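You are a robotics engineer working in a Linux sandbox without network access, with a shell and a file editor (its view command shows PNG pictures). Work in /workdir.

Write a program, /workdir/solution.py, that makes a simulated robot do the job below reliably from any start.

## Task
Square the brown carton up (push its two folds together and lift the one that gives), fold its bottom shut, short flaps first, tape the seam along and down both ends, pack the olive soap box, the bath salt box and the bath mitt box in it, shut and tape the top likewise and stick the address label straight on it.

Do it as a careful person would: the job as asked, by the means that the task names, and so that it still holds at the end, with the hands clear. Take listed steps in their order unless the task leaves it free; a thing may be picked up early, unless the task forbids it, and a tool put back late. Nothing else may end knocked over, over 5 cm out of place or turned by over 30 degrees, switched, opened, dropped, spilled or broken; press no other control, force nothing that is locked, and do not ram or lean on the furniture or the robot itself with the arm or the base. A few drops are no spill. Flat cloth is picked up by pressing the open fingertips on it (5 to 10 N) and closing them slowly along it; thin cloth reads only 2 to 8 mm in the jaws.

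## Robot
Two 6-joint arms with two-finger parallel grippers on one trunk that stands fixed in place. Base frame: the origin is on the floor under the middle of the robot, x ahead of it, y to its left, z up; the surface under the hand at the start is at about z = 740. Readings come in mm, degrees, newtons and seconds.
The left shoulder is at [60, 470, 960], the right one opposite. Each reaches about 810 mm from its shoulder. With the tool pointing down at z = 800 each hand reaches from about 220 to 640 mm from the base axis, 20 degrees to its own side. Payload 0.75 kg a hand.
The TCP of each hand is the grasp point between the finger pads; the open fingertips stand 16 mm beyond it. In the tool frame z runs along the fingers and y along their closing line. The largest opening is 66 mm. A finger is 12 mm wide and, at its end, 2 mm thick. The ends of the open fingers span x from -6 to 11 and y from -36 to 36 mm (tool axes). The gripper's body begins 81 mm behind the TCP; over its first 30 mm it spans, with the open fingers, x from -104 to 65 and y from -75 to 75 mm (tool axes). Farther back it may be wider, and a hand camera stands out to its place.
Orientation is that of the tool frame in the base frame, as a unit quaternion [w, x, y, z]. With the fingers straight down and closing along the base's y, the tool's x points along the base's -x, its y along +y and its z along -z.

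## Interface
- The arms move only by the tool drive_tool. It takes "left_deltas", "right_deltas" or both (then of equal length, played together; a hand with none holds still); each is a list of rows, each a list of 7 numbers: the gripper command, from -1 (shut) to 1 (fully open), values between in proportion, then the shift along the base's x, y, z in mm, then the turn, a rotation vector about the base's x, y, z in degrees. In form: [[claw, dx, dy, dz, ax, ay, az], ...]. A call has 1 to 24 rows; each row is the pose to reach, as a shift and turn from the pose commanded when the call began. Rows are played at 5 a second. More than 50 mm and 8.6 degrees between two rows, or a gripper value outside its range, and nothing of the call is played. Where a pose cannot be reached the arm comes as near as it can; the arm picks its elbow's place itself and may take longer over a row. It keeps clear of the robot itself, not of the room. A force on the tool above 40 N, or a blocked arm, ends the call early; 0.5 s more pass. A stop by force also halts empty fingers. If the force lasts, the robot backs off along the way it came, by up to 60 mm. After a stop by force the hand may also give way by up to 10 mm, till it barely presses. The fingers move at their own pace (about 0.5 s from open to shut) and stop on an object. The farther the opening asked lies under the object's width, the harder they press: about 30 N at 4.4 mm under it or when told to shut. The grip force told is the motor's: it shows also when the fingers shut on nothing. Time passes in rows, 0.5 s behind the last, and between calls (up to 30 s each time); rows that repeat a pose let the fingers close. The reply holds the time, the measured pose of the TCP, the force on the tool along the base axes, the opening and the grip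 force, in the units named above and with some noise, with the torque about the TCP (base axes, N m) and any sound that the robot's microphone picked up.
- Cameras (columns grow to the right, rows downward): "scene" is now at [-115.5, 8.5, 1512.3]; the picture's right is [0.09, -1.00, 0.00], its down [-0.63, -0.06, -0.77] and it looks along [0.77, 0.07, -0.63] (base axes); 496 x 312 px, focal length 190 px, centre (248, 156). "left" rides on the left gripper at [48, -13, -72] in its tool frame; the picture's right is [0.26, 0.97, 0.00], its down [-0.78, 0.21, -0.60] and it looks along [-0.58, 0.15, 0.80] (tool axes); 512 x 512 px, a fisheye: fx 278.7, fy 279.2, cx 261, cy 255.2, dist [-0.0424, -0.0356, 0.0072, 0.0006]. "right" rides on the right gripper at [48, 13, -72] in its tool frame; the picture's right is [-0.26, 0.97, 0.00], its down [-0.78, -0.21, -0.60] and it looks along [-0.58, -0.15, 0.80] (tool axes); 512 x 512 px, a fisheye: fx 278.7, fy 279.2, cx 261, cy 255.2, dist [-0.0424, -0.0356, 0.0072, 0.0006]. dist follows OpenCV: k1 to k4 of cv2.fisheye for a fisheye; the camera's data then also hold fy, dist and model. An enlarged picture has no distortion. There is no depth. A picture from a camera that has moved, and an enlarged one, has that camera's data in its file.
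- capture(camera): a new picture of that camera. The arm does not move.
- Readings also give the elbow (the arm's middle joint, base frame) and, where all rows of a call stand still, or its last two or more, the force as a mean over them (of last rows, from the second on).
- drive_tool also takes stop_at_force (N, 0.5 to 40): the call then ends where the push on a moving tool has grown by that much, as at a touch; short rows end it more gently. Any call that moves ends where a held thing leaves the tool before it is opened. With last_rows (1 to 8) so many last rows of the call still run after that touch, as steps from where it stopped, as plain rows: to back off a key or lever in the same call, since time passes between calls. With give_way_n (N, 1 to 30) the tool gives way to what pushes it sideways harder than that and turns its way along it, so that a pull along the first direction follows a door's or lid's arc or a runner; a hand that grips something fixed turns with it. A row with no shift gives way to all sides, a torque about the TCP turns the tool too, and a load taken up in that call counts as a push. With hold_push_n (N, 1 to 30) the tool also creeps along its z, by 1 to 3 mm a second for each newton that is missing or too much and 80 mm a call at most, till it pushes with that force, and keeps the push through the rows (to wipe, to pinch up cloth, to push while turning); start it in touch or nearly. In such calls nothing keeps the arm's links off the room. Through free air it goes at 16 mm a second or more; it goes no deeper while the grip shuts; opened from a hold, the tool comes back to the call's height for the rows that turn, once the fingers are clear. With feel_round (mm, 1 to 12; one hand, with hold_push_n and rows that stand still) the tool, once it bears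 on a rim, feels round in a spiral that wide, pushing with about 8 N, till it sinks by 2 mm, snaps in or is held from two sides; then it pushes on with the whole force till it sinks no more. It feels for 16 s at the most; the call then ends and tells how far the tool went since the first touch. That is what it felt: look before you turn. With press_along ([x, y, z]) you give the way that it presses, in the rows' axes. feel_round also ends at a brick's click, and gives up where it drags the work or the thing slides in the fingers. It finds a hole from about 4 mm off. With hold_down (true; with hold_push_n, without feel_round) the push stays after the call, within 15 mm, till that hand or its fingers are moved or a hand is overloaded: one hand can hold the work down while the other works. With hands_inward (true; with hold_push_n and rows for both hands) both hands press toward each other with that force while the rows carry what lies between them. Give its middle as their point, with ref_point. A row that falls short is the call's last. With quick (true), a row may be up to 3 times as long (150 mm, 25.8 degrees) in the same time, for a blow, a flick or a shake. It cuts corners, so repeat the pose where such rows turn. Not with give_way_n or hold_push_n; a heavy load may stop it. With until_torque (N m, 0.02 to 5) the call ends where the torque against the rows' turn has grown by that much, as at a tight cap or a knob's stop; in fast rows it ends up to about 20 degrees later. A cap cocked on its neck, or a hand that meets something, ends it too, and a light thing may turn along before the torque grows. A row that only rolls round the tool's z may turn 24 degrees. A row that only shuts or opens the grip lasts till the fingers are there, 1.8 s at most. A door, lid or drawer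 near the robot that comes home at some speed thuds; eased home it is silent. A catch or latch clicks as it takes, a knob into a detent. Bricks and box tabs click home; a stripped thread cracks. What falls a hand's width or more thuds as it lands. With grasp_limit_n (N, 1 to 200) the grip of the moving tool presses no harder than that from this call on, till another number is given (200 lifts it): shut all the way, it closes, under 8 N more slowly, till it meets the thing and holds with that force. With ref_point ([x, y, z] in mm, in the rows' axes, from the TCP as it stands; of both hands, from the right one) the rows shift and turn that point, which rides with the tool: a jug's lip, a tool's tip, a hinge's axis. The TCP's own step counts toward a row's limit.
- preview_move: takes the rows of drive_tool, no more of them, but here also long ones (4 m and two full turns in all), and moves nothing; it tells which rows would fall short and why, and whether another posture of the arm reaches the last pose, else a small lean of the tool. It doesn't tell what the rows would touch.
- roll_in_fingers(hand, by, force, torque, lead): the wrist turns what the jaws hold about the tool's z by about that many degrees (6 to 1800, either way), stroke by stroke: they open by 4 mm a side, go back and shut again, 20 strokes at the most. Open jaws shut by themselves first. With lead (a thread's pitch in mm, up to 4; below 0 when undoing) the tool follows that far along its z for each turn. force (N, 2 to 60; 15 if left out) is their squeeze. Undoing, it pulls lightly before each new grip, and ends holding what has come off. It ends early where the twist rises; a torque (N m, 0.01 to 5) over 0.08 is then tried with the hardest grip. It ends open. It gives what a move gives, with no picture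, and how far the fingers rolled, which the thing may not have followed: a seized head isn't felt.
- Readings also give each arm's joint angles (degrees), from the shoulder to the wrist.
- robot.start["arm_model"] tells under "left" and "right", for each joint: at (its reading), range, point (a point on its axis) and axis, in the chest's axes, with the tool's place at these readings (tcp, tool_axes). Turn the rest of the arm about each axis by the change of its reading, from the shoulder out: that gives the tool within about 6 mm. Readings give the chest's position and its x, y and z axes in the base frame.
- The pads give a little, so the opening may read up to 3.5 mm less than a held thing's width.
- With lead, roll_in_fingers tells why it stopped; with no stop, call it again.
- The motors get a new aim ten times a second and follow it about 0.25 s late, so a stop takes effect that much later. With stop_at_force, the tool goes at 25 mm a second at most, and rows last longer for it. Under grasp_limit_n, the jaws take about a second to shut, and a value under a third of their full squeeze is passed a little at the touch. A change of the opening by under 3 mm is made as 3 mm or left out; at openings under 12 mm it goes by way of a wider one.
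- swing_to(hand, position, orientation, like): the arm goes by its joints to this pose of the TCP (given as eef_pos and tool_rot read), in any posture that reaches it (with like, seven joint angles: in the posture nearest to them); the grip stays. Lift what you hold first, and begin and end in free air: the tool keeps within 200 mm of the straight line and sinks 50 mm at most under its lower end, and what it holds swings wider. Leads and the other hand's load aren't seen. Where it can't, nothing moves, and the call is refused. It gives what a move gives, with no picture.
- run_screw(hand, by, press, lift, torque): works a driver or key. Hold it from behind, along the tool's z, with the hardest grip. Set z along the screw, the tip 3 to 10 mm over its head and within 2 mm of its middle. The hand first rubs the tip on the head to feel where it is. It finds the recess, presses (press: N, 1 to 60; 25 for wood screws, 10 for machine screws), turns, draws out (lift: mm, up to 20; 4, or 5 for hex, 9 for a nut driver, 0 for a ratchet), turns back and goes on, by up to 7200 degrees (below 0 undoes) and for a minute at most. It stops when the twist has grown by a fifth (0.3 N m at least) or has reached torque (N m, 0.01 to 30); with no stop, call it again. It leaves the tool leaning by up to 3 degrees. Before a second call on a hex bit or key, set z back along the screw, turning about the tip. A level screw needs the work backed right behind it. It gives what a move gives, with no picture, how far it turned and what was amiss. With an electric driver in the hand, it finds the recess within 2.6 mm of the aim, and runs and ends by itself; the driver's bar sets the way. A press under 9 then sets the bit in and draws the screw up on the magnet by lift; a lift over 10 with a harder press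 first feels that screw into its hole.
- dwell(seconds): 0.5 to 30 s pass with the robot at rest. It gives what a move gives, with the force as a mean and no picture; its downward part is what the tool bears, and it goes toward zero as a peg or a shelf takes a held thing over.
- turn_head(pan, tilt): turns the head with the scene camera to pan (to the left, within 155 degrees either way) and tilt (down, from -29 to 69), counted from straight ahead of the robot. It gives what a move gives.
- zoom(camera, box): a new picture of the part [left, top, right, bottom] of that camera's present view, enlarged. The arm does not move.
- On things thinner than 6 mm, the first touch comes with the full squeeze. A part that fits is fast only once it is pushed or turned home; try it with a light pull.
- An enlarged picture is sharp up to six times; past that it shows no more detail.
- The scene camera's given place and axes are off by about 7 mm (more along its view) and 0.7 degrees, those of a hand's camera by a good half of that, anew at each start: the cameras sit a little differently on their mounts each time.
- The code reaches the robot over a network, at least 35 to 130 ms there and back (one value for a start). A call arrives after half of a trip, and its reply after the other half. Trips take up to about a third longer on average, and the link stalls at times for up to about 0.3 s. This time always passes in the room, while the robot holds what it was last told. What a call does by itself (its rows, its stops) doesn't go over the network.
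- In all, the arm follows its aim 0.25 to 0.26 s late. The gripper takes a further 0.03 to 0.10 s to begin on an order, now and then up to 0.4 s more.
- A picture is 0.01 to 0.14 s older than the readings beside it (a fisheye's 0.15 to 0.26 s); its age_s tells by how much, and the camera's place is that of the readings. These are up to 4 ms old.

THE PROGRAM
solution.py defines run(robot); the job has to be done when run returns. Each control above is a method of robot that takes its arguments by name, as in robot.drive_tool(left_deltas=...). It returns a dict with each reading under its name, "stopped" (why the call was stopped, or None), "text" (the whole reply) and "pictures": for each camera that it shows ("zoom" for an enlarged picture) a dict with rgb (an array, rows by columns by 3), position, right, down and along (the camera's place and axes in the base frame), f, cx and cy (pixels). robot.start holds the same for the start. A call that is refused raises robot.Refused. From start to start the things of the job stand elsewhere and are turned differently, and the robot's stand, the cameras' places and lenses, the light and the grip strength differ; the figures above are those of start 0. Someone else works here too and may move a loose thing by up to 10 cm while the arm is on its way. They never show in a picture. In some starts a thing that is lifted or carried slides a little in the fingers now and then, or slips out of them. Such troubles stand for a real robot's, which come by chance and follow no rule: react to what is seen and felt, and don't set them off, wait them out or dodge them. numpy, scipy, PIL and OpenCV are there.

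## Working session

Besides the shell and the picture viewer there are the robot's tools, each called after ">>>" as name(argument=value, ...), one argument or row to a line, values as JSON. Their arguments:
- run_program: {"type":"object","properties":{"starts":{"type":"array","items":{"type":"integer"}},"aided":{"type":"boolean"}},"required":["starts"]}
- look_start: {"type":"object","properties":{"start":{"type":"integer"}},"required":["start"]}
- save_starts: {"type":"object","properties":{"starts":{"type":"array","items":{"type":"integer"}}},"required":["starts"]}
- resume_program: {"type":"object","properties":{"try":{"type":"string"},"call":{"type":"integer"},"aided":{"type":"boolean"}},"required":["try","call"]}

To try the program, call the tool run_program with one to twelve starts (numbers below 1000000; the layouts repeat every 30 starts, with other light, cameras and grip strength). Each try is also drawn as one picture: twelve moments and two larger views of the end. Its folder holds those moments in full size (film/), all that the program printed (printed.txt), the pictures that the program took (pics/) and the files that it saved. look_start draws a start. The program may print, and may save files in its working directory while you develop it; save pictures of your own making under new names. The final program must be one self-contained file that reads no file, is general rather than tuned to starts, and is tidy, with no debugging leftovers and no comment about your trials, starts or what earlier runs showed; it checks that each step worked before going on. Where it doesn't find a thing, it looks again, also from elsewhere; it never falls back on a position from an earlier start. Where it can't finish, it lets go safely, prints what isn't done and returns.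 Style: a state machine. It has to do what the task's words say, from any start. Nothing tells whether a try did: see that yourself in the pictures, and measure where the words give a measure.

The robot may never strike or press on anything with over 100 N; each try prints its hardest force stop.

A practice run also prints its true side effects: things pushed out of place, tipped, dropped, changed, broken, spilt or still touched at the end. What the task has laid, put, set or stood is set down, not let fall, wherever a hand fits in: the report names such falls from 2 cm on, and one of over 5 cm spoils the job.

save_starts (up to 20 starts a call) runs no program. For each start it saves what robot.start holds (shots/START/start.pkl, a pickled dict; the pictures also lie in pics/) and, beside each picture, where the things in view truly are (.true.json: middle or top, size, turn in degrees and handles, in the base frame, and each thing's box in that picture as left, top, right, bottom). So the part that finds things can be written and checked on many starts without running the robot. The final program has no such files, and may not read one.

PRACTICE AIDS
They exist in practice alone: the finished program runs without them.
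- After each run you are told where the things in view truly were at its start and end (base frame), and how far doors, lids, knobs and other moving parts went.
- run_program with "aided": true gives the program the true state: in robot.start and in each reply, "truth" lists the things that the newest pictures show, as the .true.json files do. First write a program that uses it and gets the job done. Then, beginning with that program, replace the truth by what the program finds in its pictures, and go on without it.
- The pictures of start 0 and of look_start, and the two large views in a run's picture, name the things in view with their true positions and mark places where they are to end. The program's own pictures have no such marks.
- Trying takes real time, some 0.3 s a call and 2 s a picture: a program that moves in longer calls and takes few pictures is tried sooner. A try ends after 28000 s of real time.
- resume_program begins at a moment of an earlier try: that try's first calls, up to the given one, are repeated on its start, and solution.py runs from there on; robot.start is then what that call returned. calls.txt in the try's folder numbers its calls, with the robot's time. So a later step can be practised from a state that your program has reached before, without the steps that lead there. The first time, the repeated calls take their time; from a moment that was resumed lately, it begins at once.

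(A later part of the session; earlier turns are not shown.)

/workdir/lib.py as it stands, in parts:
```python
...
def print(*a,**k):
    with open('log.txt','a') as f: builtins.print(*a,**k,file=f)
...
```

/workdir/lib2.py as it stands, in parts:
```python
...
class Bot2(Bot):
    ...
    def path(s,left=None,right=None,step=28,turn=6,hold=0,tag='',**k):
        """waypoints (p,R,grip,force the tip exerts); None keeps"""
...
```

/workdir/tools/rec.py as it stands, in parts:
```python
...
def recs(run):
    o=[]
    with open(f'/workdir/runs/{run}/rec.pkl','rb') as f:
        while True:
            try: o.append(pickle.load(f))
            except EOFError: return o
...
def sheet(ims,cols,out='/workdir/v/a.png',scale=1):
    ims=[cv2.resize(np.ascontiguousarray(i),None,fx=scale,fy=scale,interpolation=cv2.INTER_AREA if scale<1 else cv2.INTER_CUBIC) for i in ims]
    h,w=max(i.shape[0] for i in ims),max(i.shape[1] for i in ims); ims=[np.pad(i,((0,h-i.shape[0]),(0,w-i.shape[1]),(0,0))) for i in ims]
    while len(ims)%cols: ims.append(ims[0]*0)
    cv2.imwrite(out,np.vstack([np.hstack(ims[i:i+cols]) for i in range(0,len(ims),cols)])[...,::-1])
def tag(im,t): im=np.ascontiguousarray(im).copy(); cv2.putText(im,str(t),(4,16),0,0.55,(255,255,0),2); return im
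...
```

```bash
cd /workdir; cat tools/brief.sh tools/rec.py
```

```text
#!/bin/bash
# brief.sh RUN [tail] : compact logs of a multi-start run
cd /workdir; for d in runs/$1_start*; do echo; echo "--- $d"; cat $d/log.txt | grep -vE "${X:-^  (look|wide|soap box|salt box|mitt box|tape gun|lane|calib|shadow|pushed|carried|over|held|label|ss label|short|turn to)}" | cut -c1-${W:-150} | awk '/^==/{last=$2 $3; n++; printf "%s ", last; next} {print}' | sed -E 's/^([a-z_]+@[0-9]+ )+([a-z_]+@[0-9]+ )/\2/' | tail -${2:-40}; done; echo
"""rec.py: load records of a run"""
import sys,pickle,glob; sys.path.insert(0,'/workdir')
from dev import *
import builtins; print=builtins.print
def recs(run):
    o=[]
    with open(f'/workdir/runs/{run}/rec.pkl','rb') as f:
        while True:
            try: o.append(pickle.load(f))
            except EOFError: return o
def pic(r): return Picture(r['camera'].corrected(r['error']),r['rgb'],r['col'])
def sheet(ims,cols,out='/workdir/v/a.png',scale=1):
    ims=[cv2.resize(np.ascontiguousarray(i),None,fx=scale,fy=scale,interpolation=cv2.INTER_AREA if scale<1 else cv2.INTER_CUBIC) for i in ims]
    h,w=max(i.shape[0] for i in ims),max(i.shape[1] for i in ims); ims=[np.pad(i,((0,h-i.shape[0]),(0,w-i.shape[1]),(0,0))) for i in ims]
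    while len(ims)%cols: ims.append(ims[0]*0)
    cv2.imwrite(out,np.vstack([np.hstack(ims[i:i+cols]) for i in range(0,len(ims),cols)])[...,::-1])
def tag(im,t): im=np.ascontiguousarray(im).copy(); cv2.putText(im,str(t),(4,16),0,0.55,(255,255,0),2); return im
def draw(im,cam,faces,col=(0,255,0)):
    for f in faces: cv2.polylines(im,[np.round(16*cam.project(f)).astype(np.int32)],True,col,1,cv2.LINE_AA,4)
    return im
```

```bash
cd /workdir; cat runs/077_start1/log.txt | cut -c1-210
```

```text
== calibrate @0
  calib [20, 18] [ 0.5  0.4  0.6  2.9  4.  -6.1] [-1.4 -0.1  0.1  2.5  0.1 -1.1] [ 0.8  0.1  0.2 -1.4 -2.4 -1.4] []
== survey @46
  wide[48] mid(511,55,746) u-95 uz=0 vz=0 th=2 B(0,0,0,0) T(0,0,0,0)  err(4,1,0) yaw0 tilt0
  tape gun[51] (538,-239) -1 None
  soap box[53] (602,350) 22 err(-1,2) 2
  salt box[55] (616,437) 200 err(0,2) 2
  mitt box[57] (557,499) 20 err(-1,2) 1
  lane 304.0 778
== slide_flat @57
  look[60] mid(511,55,746) u-95 uz=0 vz=0 th=2 B(0,0,0,0) T(0,0,0,0)  ERR(4,1,0) yaw0 th0 
  look[68] mid(510,57,746) u-95 uz=0 vz=0 th=2 B(0,0,0,0) T(0,0,0,0)  ERR(2,3,0) yaw1 th0 
  look[78] mid(468,10,746) u-88 uz=0 vz=0 th=2 B(0,0,0,0) T(0,0,0,0)  err(4,0,0) yaw0 tilt0
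== slide_flat @78
== raise_flap @78
  shadow 0.09
  look[82] mid(467,10,746) u-88 uz=0 vz=0 th=2 B(0,0,0,0) T(0,0,0,0)  ERR(4,1,0) yaw-0 th0 
  look[105] mid(468,7,746) u-88 uz=0 vz=0 th=2 B(0,0,-41,0) T(0,0,0,0)  err(4,0,0) yaw0 tilt0
== raise_flap @105
  shadow 1.8
== open_carton @106
  look[109] mid(468,7,746) u-88 uz=0 vz=0 th=2 B(0,0,-41,0) T(0,0,0,0)  ERR(4,1,0) yaw-0 th0 
  pushed[131] mid(459,91,813) u-87 uz=0 vz=-0 th=100 B(0,-2,-41,0) T(0,0,0,0)
  calib [20, 18] [ 0.4  0.4  0.6  2.5  4.4 -6.3] [-1.4 -0.1  0.   2.5  0.1 -1.2] [ 0.8 -0.   0.2 -1.4 -2.3 -1.4] [np.float64(-0.1), np.float64(-0.6)]
  look[139] mid(466,29,792) u-86 uz=0 vz=0 th=44 B(0,0,-39,0) T(0,0,0,0)  err(3,0,0) yaw1 tilt0
== make_room @139
  look[142] mid(466,29,792) u-87 uz=0 vz=0 th=44 B(0,0,-39,0) T(0,0,0,0)  ERR(4,1,1) yaw0 th1 
  carried[146] mid(452,-30,806) u-90 uz=0 vz=-4 th=50 B(0,-1,-35,0) T(0,0,0,0)
  look[152] mid(458,-27,791) u-90 uz=0 vz=0 th=42 B(0,0,-39,0) T(0,0,0,0)  err(3,0,0) yaw1 tilt0
== make_room @152
== square @152
  look[155] mid(457,-27,791) u-89 uz=0 vz=0 th=43 B(0,0,-39,0) T(0,0,0,0)  ERR(2,0,0) yaw1 th-0 
  pushed[168] mid(457,83,793) u-88 uz=-0 vz=-0 th=135 B(0,-21,-39,0) T(1,0,0,0)
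  look[176] mid(460,38,813) u-86 uz=0 vz=0 th=90 B(0,0,-39,0) T(0,0,0,0)  err(1,4,0) yaw2 tilt0
== stand_up @176
  look[179] mid(461,39,814) u-86 uz=0 vz=0 th=90 B(0,0,-39,0) T(0,0,0,0)  ERR(3,3,0) yaw2 th-2 {(1, -1): 9}
  carried[184] mid(390,-16,896) u-30 uz=0 vz=-83 th=91 B(0,-9,-45,0) T(0,0,0,0)
  look[189] mid(394,-21,859) u-29 uz=0 vz=-90 th=89 B(0,0,-39,0) T(0,0,0,0)  err(6,2,0) yaw1 tilt90
== place_carton @189
== fold_short_flaps @189
  short [20, 28] 24 53 25
  look[192] mid(389,-22,859) u-29 uz=0 vz=-90 th=90 B(0,0,-39,0) T(0,0,0,0)  ERR(2,0,0) yaw1 th-1 {(1, -1): 9}
!! fold short flaps: the carton is not to be seen
== recover @205
== review_flaps @210
  wide[214] mid(393,-26,859) u-26 uz=0 vz=-90 th=85 B(0,65,-39,65) T(0,0,0,0)  err(2,2,0) yaw0 tilt90
== place_carton @214
== fold_short_flaps @214
  short [35, 35] 27 60 27
  look[217] mid(394,-26,859) u-26 uz=0 vz=-90 th=86 B(0,65,-39,65) T(0,0,0,0)  ERR(5,1,0) yaw0 th-1 {(1, -1): 27, (3, -1): -13}
  look[220] mid(391,-25,859) u-24 uz=0 vz=-90 th=84 B(0,110,-39,110) T(0,0,0,0)  ERR(1,2,0) yaw2 th-3 {(3, -1): -14}
  folded[223] mid(390,-26,859) u-26 uz=0 vz=-90 th=87 B(0,112,-39,112) T(0,0,0,0)
  over[227] mid(390,-25,859) u-26 uz=-0 vz=-90 th=87 B(0,112,-39,104) T(0,0,2,0)
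  held[230] mid(390,-25,859) u-26 uz=-0 vz=-90 th=87 B(0,97,-39,102) T(0,0,2,0)
  look[231] mid(394,-23,859) u-26 uz=0 vz=-90 th=85 B(0,100,-39,100) T(0,0,0,0)  ERR(4,2,0) yaw-0 th-2 
== fold_near_flap @231
  edge [-0.8  0.8 -0.2]
  near 3.7911132155547875
  look[242] mid(392,-25,859) u-25 uz=0 vz=-90 th=86 B(88,90,-42,90) T(0,0,0,0)  ERR(2,1,0) yaw0 th-2 
== fold_far_flap @242
  shut[249] mid(389,-27,859) u-26 uz=-0 vz=-90 th=88 B(90,90,90,90) T(2,0,0,0)
  look[255] mid(392,-24,859) u-25 uz=0 vz=-90 th=88 B(54,90,54,90) T(0,0,0,0)  err(3,3,0) yaw1 tilt90
== take_gun @255
  tape gun[257] (540,-239) -1 None
  tape gun[263] (540,-238) -1 err(9,4) 0
  grip {'left_force': [2.2, 2.0, 0.6], 'left_mean force': [1.91, 1.85, 0.7], 'left_finger_force': 24.8, 'right_force': [-4.8, -1.6, 3.7], 'right_mean force': [-4.48, -2.34, 4.46], 'right_finger_force': 31.2}
  roller[269] u,w,z (-56,-1,23) lean 5 rips 0 true-believed in gun axes(-3,-3,0) tilt 93 w21.6
== hold_flaps @269
  look[272] mid(392,-24,859) u-25 uz=0 vz=-90 th=88 B(54,90,54,90) T(0,0,0,0)  ERR(2,2,0) yaw1 th-1 
  look[274] mid(391,-25,859) u-25 uz=0 vz=-90 th=88 B(90,90,90,90) T(0,0,0,0)  ERR(2,2,0) yaw1 th-1 
== tape_first_end @274
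  rise -8.0
[280] drive R p(490,-78,1088) e[ 24.6 -23.7 -17.1] F(15,4,-4) w24.0 heard: rip
  roller[281] u,w,z (25,-21,-21) lean -0 rips 1 true-believed in gun axes(-2,8,-2) tilt 91 w24.0
== tape_seam @281
  roller[289] u,w,z (130,-16,-20) lean 1 rips 1 true-believed in gun axes(2,11,-5) tilt 91 w24.6
== tape_last_end @289
[290] drive R p(180,82,1066) e[ 67.9 -28.6  81.5] F(1,-10,-3) w22.2 heard: rip, snap
  roller[294] u,w,z (170,1,-9) lean 79 rips 2 true-believed in gun axes(0,6,-1) tilt 82 w22.2
== cut_tape @294
== return_gun @297
  wide[311] mid(303,13,859) u-24 uz=0 vz=-90 th=90 B(51,90,54,90) T(0,0,0,0)  err(7,-1,0) yaw0 tilt90
  look[311] mid(303,13,859) u-24 uz=0 vz=-90 th=90 B(51,90,54,90) T(0,0,0,0)  err(7,-1,0) yaw0 tilt90
!! return gun: the tape does not hold the flaps
== recover @311
== review_flaps @312
  wide[314] mid(302,13,859) u-24 uz=0 vz=-90 th=88 B(45,90,51,90) T(0,0,0,0)  err(4,0,0) yaw0 tilt90
== take_gun @314
  tape gun[316] (550,-240) -2 None
  tape gun[321] (550,-242) 0 err(9,1) 2
  grip {'left_force': [2.4, 2.2, 0.6], 'left_mean force': [1.98, 1.27, 0.19], 'left_finger_force': 0.1, 'right_force': [-5.8, -3.0, 3.7], 'right_mean force': [-5.41, -3.0, 3.89], 'right_finger_force': 32.3}
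  roller[327] u,w,z (-57,-4,22) lean 5 rips 2 true-believed in gun axes(-3,-3,-1) tilt 92 w21.6
== hold_flaps @327
  look[333] mid(301,13,859) u-23 uz=0 vz=-90 th=87 B(45,90,51,90) T(0,0,0,0)  ERR(1,0,0) yaw1 th-0 
!! hold flaps: the carton is not to be seen
== recover @345
== review_flaps @359
  wide[363] mid(295,15,859) u-22 uz=0 vz=-90 th=86 B(51,87,54,87) T(0,0,0,0)  err(-2,1,2) yaw1 tilt88
== take_gun @363
  tape gun[365] (551,-241) -2 None
  tape gun[370] (551,-242) 1 err(8,2) 3
  grip {'left_force': [2.5, 2.0, 0.8], 'left_mean force': [2.84, 2.39, 1.1], 'left_finger_force': 0.1, 'right_force': [-4.9, -2.7, 3.5], 'right_mean force': [-5.18, -3.21, 3.93], 'right_finger_force': 31.8}
  roller[376] u,w,z (-57,-6,23) lean 5 rips 2 true-believed in gun axes(-3,-3,0) tilt 91 w21.6
== hold_flaps @376
  look[379] mid(294,14,859) u-21 uz=0 vz=-90 th=86 B(51,87,54,87) T(0,0,0,0)  ERR(-3,0,0) yaw2 th-1 
!! hold flaps: the carton is not to be seen
== recover @391
```

```bash
cd /workdir; for s in 9 12 59; do echo "--- $s"; awk '/== take_gun/{p=1} /== turn_over|== take_label/{p=0} p' runs/077_start$s/log.txt | grep -v "grip {" | grep -v "tape gun\[" | cut -c1-170; done
```

```text
--- 9
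== take_gun @286
  roller[298] u,w,z (-59,-1,29) lean 5 rips 0 true-believed in gun axes(-3,-1,-4) tilt 92 w21.7
== hold_flaps @298
  wide[303] mid(357,-60,859) u-29 uz=0 vz=-90 th=87 B(54,90,51,90) T(0,0,0,0)  ERR(1,1,0) yaw0 th-1 
  look[303] mid(357,-60,859) u-29 uz=0 vz=-90 th=87 B(54,90,51,90) T(0,0,0,0)  ERR(1,1,0) yaw0 th-1 
  look[305] mid(356,-60,859) u-30 uz=0 vz=-90 th=88 B(90,90,90,90) T(0,0,0,0)  ERR(0,1,0) yaw-0 th-1 
== tape_first_end @305
[312] drive R p(467,-113,1106) e[-11.4  13.8   1.5] F(7,0,-10) w23.0 heard: rip, rip
[313] drive R p(472,-120,1124) e[-4.1  5.5  5.2] F(5,2,12) w21.7 heard: rip
  rise 2.5094110211607585
[314] drive R p(423,-95,1122) e[-4.   2.   4.9] F(8,4,7) w21.7 heard: rip, rip
  roller[315] u,w,z (80,-7,16) lean -7 rips 5 true-believed in gun axes(0,-2,-2) tilt 90 w21.7
== tape_seam @315
[322] drive R p(324,-40,1122) e[-4.8  1.9  5.4] F(6,4,6) w21.7 heard: snap
  roller[323] u,w,z (196,-6,15) lean -7 rips 5 true-believed in gun axes(2,-3,-1) tilt 90 w21.7
== tape_last_end @323
  roller[328] u,w,z (208,1,-31) lean 70 rips 5 true-believed in gun axes(-1,-12,4) tilt 92 w23.4
== cut_tape @328
== return_gun @331
  look[343] mid(359,-57,859) u-29 uz=0 vz=-90 th=88 B(93,90,93,90) T(0,0,0,0)  err(0,1,0) yaw0 tilt90
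--- 12
== take_gun @219
  roller[231] u,w,z (-54,-1,30) lean 5 rips 0 true-believed in gun axes(-2,1,-1) tilt 92 w21.8
== hold_flaps @231
  look[234] mid(358,-10,859) u-26 uz=0 vz=-90 th=88 B(54,90,54,90) T(0,0,0,0)  ERR(0,0,0) yaw1 th-1 
  look[236] mid(358,-12,859) u-26 uz=0 vz=-90 th=88 B(90,90,90,90) T(0,0,0,0)  ERR(0,0,0) yaw0 th-1 
== tape_first_end @236
[240] drive R p(483,-65,1107) e[-1.4  5.5  3.3] F(7,0,-9) w23.2 heard: rip, rip
[241] drive R p(489,-72,1129) e[ 7.1 -2.7 11.4] F(7,3,13) w21.8 heard: rip
  rise 3.7568621749132944
[242] drive R p(439,-50,1124) e[ 7.9 -5.5  7.9] F(8,6,8) w21.8 heard: rip, rip
  roller[243] u,w,z (82,-5,17) lean -8 rips 5 true-believed in gun axes(1,-1,-2) tilt 92 w21.8
== tape_seam @243
[249] drive R p(353,-6,1121) e[ 23.2 -11.6   4.6] F(6,6,6) w21.8 heard: rip, rip, rip
[250] drive R p(329,5,1116) e[-0.8 -0.2 -0.7] F(0,2,-1) w21.8 heard: rip
  roller[251] u,w,z (209,-8,12) lean -8 rips 9 true-believed in gun axes(1,0,-3) tilt 92 w21.8
== tape_last_end @251
[254] drive R p(128,112,988) e[31.  -6.  -9.7] F(-8,13,-7) w23.2 heard: rip
[255] drive R p(129,112,966) e[31.5 -6.6 -3.7] F(-6,1,-1) w23.4 heard: rip
  roller[256] u,w,z (208,1,-36) lean 70 rips 11 true-believed in gun axes(0,-9,1) tilt 93 w23.4
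== cut_tape @256
[258] drive R p(249,47,1165) e[ 8.6 -1.1 -5.9] F(2,7,-6) w21.8 heard: snap
== return_gun @259
  look[271] mid(361,-11,859) u-26 uz=0 vz=-90 th=88 B(93,90,93,90) T(0,0,0,0)  err(3,0,0) yaw1 tilt90
== take_gun @435
  roller[447] u,w,z (-56,0,31) lean 5 rips 11 true-believed in gun axes(-3,0,-1) tilt 92 w21.8
== hold_flaps @447
  look[450] mid(359,21,790) u-28 uz=0 vz=90 th=90 B(93,90,93,90) T(54,90,54,90)  ERR(0,0,0) yaw-179 th1 
  look[452] mid(359,21,790) u-28 uz=0 vz=90 th=90 B(93,90,93,90) T(90,90,90,90)  ERR(0,0,0) yaw-57 th1 
== tape_first_end @452
[455] drive R p(486,-39,984) e[ 1.9  2.  -0.7] F(7,0,-5) w22.5 heard: rip
[456] drive R p(483,-36,1034) e[-1.6  4.7 -0.2] F(7,-1,-10) w23.1 heard: rip, snap, rip, rip
[457] drive R p(495,-52,1036) e[ 12.7 -12.1 -12.2] F(3,-2,0) w21.8 heard: rip
  rise -8.0
[458] drive R p(464,-39,1020) e[ 32.5 -25.8 -15.4] F(17,6,-6) w24.3 heard: rip
  roller[459] u,w,z (27,-19,-23) lean 0 rips 17 true-believed in gun axes(-3,11,-3) tilt 89 w24.3
== tape_seam @459
  roller[467] u,w,z (114,-11,-22) lean 4 rips 17 true-believed in gun axes(0,17,-8) tilt 92 w25.6
== tape_last_end @467
[468] drive R p(156,137,991) e[ 57.6 -27.   57.7] F(2,-11,-1) w22.3 heard: rip, rip
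[471] drive R p(178,144,911) e[ 63.2 -12.    5. ] F(0,-5,5) w22.5 heard: rip
  roller[472] u,w,z (159,5,-8) lean 74 rips 20 true-believed in gun axes(3,7,-6) tilt 82 w22.5
== cut_tape @472
[473] drive R p(246,89,1066) e[  1.8   2.4 -24.4] F(1,6,-8) w21.6 heard: rip, rip
[475] drive R p(529,-68,1063) e[ 8.8 -7.7  6.1] F(-9,-6,-5) w21.6 heard: snap
== return_gun @475
  wide[489] mid(295,59,790) u-20 uz=0 vz=90 th=90 B(93,90,93,90) T(90,90,-9,90)  err(49,135,0) yaw0 tilt90
  look[489] mid(295,59,790) u-20 uz=0 vz=90 th=90 B(93,90,93,90) T(90,90,-9,90)  err(49,135,0) yaw0 tilt90
!! return gun: the tape does not hold the flaps
== recover @489
== review_flaps @490
  wide[492] mid(295,59,790) u-20 uz=0 vz=90 th=90 B(93,90,93,90) T(90,90,-9,90)  err(49,135,0) yaw0 tilt90
== take_gun @492
  roller[505] u,w,z (-56,-3,28) lean 4 rips 22 true-believed in gun axes(-1,2,-1) tilt 91 w21.8
== hold_flaps @505
  look[509] mid(295,60,790) u-20 uz=0 vz=90 th=90 B(93,90,93,90) T(90,90,-9,90)  ERR(1,0,0) yaw-40 th0 {(2, 1): -99}
  wide[513] mid(298,56,790) u-20 uz=0 vz=90 th=90 B(93,90,93,90) T(90,90,90,90)  ERR(3,-1,0) yaw-40 th0 
  look[513] mid(298,56,790) u-20 uz=0 vz=90 th=90 B(93,90,93,90) T(90,90,90,90)  ERR(3,-1,0) yaw-40 th0 
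== tape_first_end @513
[516] drive R p(431,16,984) e[-1.   3.9 -0.5] F(9,2,-6) w22.6 heard: rip
[517] drive R p(427,19,1035) e[-4.6  7.1  0.5] F(6,1,-10) w22.9 heard: rip, snap, rip, rip
[518] drive R p(442,3,1037) e[ 12.8  -9.2 -11.6] F(3,-1,-1) w21.6 heard: rip
  rise -8.0
[519] drive R p(413,9,1021) e[ 37.3 -23.3 -14.4] F(17,8,-5) w23.6 heard: rip
  roller[520] u,w,z (27,-20,-22) lean -0 rips 28 true-believed in gun axes(0,11,-4) tilt 91 w23.6
== tape_seam @520
[526] drive R p(374,22,1021) e[104.4 -49.1 -14.3] F(2,-4,-3) w24.3 stopped in row 23 (right hand): the arm was blocked; the commanded pose is now the measured one
!! tape seam: a move was stopped (stopped in row 23 (right hand): the arm was blocked; the commanded pose is now the measured one)
== recover @526
[529] drive R p(499,-304,1054) e[-9.2  7.8 21.3] F(1,1,-8) w21.6 heard: snap
== review_flaps @540
  wide[542] mid(292,66,790) u-15 uz=0 vz=90 th=90 B(93,90,93,90) T(90,90,90,90)  err(37,139,0) yaw0 tilt90
== take_gun @542
  roller[554] u,w,z (-55,-1,30) lean 5 rips 28 true-believed in gun axes(-2,1,-1) tilt 92 w21.8
== hold_flaps @554
  look[557] mid(292,67,790) u-15 uz=0 vz=90 th=90 B(93,90,93,90) T(90,90,90,90)  ERR(1,1,0) yaw-30 th0 
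  look[559] mid(294,63,790) u-14 uz=0 vz=90 th=90 B(93,90,93,90) T(90,90,90,90)  ERR(2,-1,0) yaw-29 th0 
== tape_first_end @559
[562] drive R p(431,36,988) e[0.4 3.5 3.2] F(6,1,-3) w22.9 heard: rip
[563] drive R p(428,37,1037) e[-2.4  4.5  2.6] F(8,1,-10) w22.9 heard: rip, snap, rip, rip
[564] drive R p(443,24,1038) e[ 14.8  -9.1 -10.5] F(2,-1,-1) w21.8 heard: rip
  rise -8.0
[565] drive R p(409,25,1022) e[ 36.2 -21.6 -14. ] F(12,6,-7) w24.4 heard: rip
  roller[566] u,w,z (31,-22,-23) lean -1 rips 34 true-believed in gun axes(-3,12,-3) tilt 89 w24.4
== tape_seam @566
[572] drive R p(374,28,1023) e[110.6 -46.6 -12.4] F(-1,-6,-4) w24.6 stopped in row 22 (right hand): the arm was blocked; the commanded pose is now the measured one
!! tape seam: a move was stopped (stopped in row 22 (right hand): the arm was blocked; the commanded pose is now the measured one)
== recover @572
[575] drive R p(495,-305,1053) e[-9.4  9.6 19.6] F(10,1,-4) w21.6 heard: snap
== review_flaps @586
  wide[588] mid(290,71,790) u-11 uz=0 vz=90 th=88 B(93,90,93,90) T(90,90,90,90)  err(27,141,0) yaw1 tilt90
== take_gun @588
  roller[600] u,w,z (-57,0,31) lean 5 rips 34 true-believed in gun axes(-2,1,-1) tilt 92 w21.8
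== hold_flaps @600
  look[603] mid(290,71,790) u-11 uz=0 vz=90 th=88 B(93,90,93,90) T(90,90,90,90)  ERR(1,-1,0) yaw-22 th-1 
  look[605] mid(292,68,790) u-11 uz=0 vz=90 th=90 B(93,90,93,90) T(90,90,90,90)  ERR(3,-1,0) yaw-22 th1 
== tape_first_end @605
[608] drive R p(430,49,987) e[0.2 3.3 3.2] F(9,3,-2) w22.6 heard: rip
[609] drive R p(427,51,1039) e[-3.3  5.3  4.8] F(7,0,-9) w22.6 heard: rip, snap, rip, rip
[610] drive R p(439,41,1062) e[11.7 -4.9 13.7] F(8,5,13) w21.8 heard: rip
  rise 4.807516703681131
[611] drive R p(381,52,1057) e[ 9.9 -4.8  9.3] F(4,4,6) w21.8 heard: rip, rip
  roller[612] u,w,z (84,-4,18) lean -8 rips 41 true-believed in gun axes(1,0,-3) tilt 93 w21.8
== tape_seam @612
[618] drive R p(287,71,1055) e[27.  -6.   6.7] F(7,7,4) w21.8 heard: rip, rip, rip
[619] drive R p(270,74,1054) e[ 9.6 -2.8  6. ] F(5,6,5) w21.8 heard: rip
  roller[620] u,w,z (198,-5,17) lean -8 rips 45 true-believed in gun axes(1,0,-3) tilt 92 w21.8
== tape_last_end @620
  roller[625] u,w,z (219,9,2) lean 74 rips 45 true-believed in gun axes(-3,1,-2) tilt 88 w21.8
== cut_tape @625
[628] drive R p(479,32,1078) e[ 9.3 -6.3  8. ] F(-10,-9,-7) w21.8 heard: snap
== return_gun @628
  look[640] mid(290,69,790) u-11 uz=0 vz=90 th=90 B(93,90,93,90) T(93,90,90,90)  err(27,141,0) yaw0 tilt90
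--- 59
== take_gun @273
  roller[289] u,w,z (-56,-5,32) lean 5 rips 0 true-believed in gun axes(-2,-3,1) tilt 93 w21.8
== hold_flaps @289
  look[294] mid(364,-9,859) u-27 uz=0 vz=-90 th=89 B(54,90,51,90) T(0,0,0,0)  ERR(4,0,0) yaw0 th-1 
  look[296] mid(364,-10,859) u-27 uz=0 vz=-90 th=89 B(90,90,90,90) T(0,0,0,0)  ERR(4,0,0) yaw0 th-1 
== tape_first_end @296
[303] drive R p(471,-56,1095) e[-17.3  15.8  -7.7] F(6,0,-10) w23.8 heard: rip, rip
[304] drive R p(487,-75,1096) e[  1.1  -4.4 -21.2] F(1,-2,-1) w21.8 heard: rip
  rise -8.0
[305] drive R p(447,-58,1080) e[ 12.3 -13.4 -24.9] F(15,7,-4) w25.8 heard: rip
  roller[306] u,w,z (35,-19,-22) lean -0 rips 4 true-believed in gun axes(-2,11,0) tilt 88 w25.8
== tape_seam @306
  roller[314] u,w,z (129,-13,-20) lean 2 rips 4 true-believed in gun axes(1,15,-6) tilt 95 w26.9
== tape_last_end @314
[315] drive R p(140,106,1071) e[ 50.7 -24.8  86.2] F(2,-11,-3) w22.4 heard: snap, rip
[316] drive R p(81,137,1003) e[-8.1  5.3 18.3] F(0,1,3) w22.1 heard: rip
[317] drive R p(145,119,995) e[39.7 -3.8 10.3] F(0,5,-4) w22.1 heard: rip
  roller[319] u,w,z (168,3,-9) lean 79 rips 7 true-believed in gun axes(1,9,-2) tilt 83 w22.4
== cut_tape @319
[320] drive R p(229,60,1131) e[-17.2   9.2 -27.4] F(0,5,-8) w21.6 heard: rip
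[322] drive R p(522,-90,1122) e[-2.9  0.2 -3.6] F(-10,-6,-7) w21.6 heard: snap
== return_gun @322
  wide[336] mid(294,59,859) u-12 uz=0 vz=-90 th=89 B(90,90,93,90) T(0,0,0,0)  err(3,0,0) yaw0 tilt90
  look[336] mid(294,59,859) u-12 uz=0 vz=-90 th=89 B(90,90,93,90) T(0,0,0,0)  err(3,0,0) yaw0 tilt90
== take_gun @497
  roller[510] u,w,z (-59,-4,26) lean 5 rips 8 true-believed in gun axes(-1,-1,-12) tilt 105 w21.6
== hold_flaps @510
  wide[515] mid(361,22,790) u-29 uz=0 vz=90 th=92 B(90,90,93,90) T(51,90,54,90)  ERR(4,1,0) yaw-180 th2 
  look[515] mid(361,22,790) u-29 uz=0 vz=90 th=92 B(90,90,93,90) T(51,90,54,90)  ERR(4,1,0) yaw-180 th2 
  look[517] mid(361,21,790) u-29 uz=0 vz=90 th=91 B(90,90,93,90) T(90,90,90,90)  ERR(3,0,0) yaw-180 th1 
== tape_first_end @517
  rise -8.0
  roller[524] u,w,z (28,-20,-23) lean -0 rips 8 true-believed in gun axes(-2,11,-9) tilt 98 w24.6
== tape_seam @524
[525] drive L p(314,47,862) e[-1.1 -1.8  6.5] F(-2,3,2) w66.1 heard: rip
  roller[532] u,w,z (111,-14,-23) lean 3 rips 9 true-believed in gun axes(-4,18,-9) tilt 94 w27.7
== tape_last_end @532
[533] drive R p(138,150,1007) e[ 36.1 -17.6  72.4] F(2,-11,0) w20.7 heard: rip, snap
  roller[537] u,w,z (160,9,-6) lean 74 rips 10 true-believed in gun axes(-3,9,-1) tilt 81 w21.3
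== cut_tape @537
== return_gun @540
  wide[554] mid(307,51,790) u-21 uz=0 vz=90 th=90 B(90,90,93,90) T(54,90,48,90)  err(55,134,0) yaw-0 tilt90
  look[554] mid(307,51,790) u-21 uz=0 vz=90 th=90 B(90,90,93,90) T(54,90,48,90)  err(55,134,0) yaw-0 tilt90
!! return gun: the tape does not hold the flaps
== recover @554
== review_flaps @555
  wide[557] mid(306,51,790) u-20 uz=0 vz=90 th=91 B(90,90,93,90) T(51,87,48,87)  err(55,134,0) yaw0 tilt90
== take_gun @557
  roller[569] u,w,z (-55,1,31) lean 5 rips 10 true-believed in gun axes(-3,-3,0) tilt 93 w21.8
== hold_flaps @569
  look[572] mid(306,51,790) u-20 uz=0 vz=90 th=91 B(90,90,93,90) T(51,87,48,87)  ERR(5,1,0) yaw-41 th1 
  wide[576] mid(307,51,790) u-20 uz=0 vz=90 th=91 B(90,90,93,90) T(90,87,90,87)  ERR(6,1,0) yaw-41 th1 
  look[576] mid(307,51,790) u-20 uz=0 vz=90 th=91 B(90,90,93,90) T(90,87,90,87)  ERR(6,1,0) yaw-41 th1 
== tape_first_end @576
[579] drive R p(417,20,976) e[-23.   14.2  -8.2] F(11,4,-5) w24.1 heard: rip
[580] drive R p(416,21,1023) e[-23.5  15.1 -10.4] F(7,1,-12) w24.4 heard: rip, snap, rip, rip
[581] drive R p(438,1,1024) e[  0.2  -6.2 -23.2] F(3,0,1) w21.8 heard: rip
  rise -8.0
[582] drive R p(399,12,1009) e[ 15.2 -15.1 -25.7] F(16,8,-6) w25.5 heard: rip
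  roller[583] u,w,z (34,-21,-23) lean -1 rips 16 true-believed in gun axes(-3,11,-2) tilt 89 w25.5
== tape_seam @583
[590] drive R p(344,33,1017) e[ 66.7 -32.7 -17.7] F(5,1,0) w27.4 stopped in row 5 (right hand): the arm was blocked; the commanded pose is now the measured one
!! tape seam: a move was stopped (stopped in row 5 (right hand): the arm was blocked; the commanded pose is now the measured one)
== recover @590
[591] drive R p(333,40,1098) e[-17.7   9.7 -13.1] F(2,2,-9) w21.6 heard: snap
== review_flaps @604
  wide[606] mid(297,63,790) u-15 uz=0 vz=90 th=89 B(90,90,93,90) T(84,90,93,90)  err(41,138,0) yaw0 tilt90
== take_gun @606
  roller[618] u,w,z (-55,0,31) lean 5 rips 16 true-believed in gun axes(-3,-5,0) tilt 93 w21.8
== hold_flaps @618
  look[621] mid(297,63,790) u-15 uz=0 vz=90 th=89 B(90,90,93,90) T(84,90,93,90)  ERR(6,-1,0) yaw-31 th-1 
  wide[625] mid(297,63,790) u-16 uz=0 vz=90 th=91 B(90,90,93,90) T(90,90,90,90)  ERR(6,1,0) yaw-32 th1 
  look[625] mid(297,63,790) u-16 uz=0 vz=90 th=91 B(90,90,93,90) T(90,90,90,90)  ERR(6,1,0) yaw-32 th1 
== tape_first_end @625
[628] drive R p(406,44,977) e[-24.5  16.   -6.6] F(8,2,-4) w24.1 heard: rip
[629] drive R p(406,43,1023) e[-24.7  15.2 -10.7] F(6,2,-11) w24.1 heard: rip, snap, rip, rip
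[630] drive R p(427,24,1024) e[ -0.9  -3.9 -24.2] F(5,0,0) w21.8 heard: rip
  rise -8.0
[631] drive R p(391,29,1010) e[ 17.7 -14.9 -25.5] F(16,9,-5) w25.5 heard: rip
  roller[632] u,w,z (34,-22,-22) lean -1 rips 22 true-believed in gun axes(-3,9,-3) tilt 90 w25.5
== tape_seam @632
[639] drive R p(344,40,1015) e[ 79.4 -35.5 -20.4] F(2,-3,-3) w27.2 stopped in row 3 (right hand): the arm was blocked; the commanded pose is now the measured one
!! tape seam: a move was stopped (stopped in row 3 (right hand): the arm was blocked; the commanded pose is now the measured one)
== recover @639
```

```bash
cd /workdir; cat > /tmp/s.py <<'E'
import sys; sys.path.insert(0,'/workdir/tools')
from rec import *
ims=[]
for run,lo,hi in (('077_start9',314,344),('077_start12',242,272)):
    for r in recs(run):
        if lo<=r['call']<=hi: ims.append(tag(r['rgb'],f"{run[4:]} {r['call']} {r['kind']} {r.get('state','')}"))
print(len(ims)); sheet(ims,4)
E
python /tmp/s.py; sed -n 314,332p runs/077_start9/calls.txt | cut -c1-220
```

```text
8
314 506.0 s drive_tool
315 506.1 s zoom
316 507.3 s drive_tool
317 509.2 s drive_tool
318 514.7 s drive_tool
319 515.7 s drive_tool
320 517.3 s drive_tool
321 522.7 s drive_tool
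322 524.4 s drive_tool
323 524.5 s zoom
324 529.9 s drive_tool
325 532.5 s drive_tool
326 534.9 s drive_tool
327 538.0 s drive_tool
328 538.1 s zoom
329 543.5 s drive_tool
330 544.9 s drive_tool
331 548.9 s drive_tool
332 550.2 s drive_tool
```

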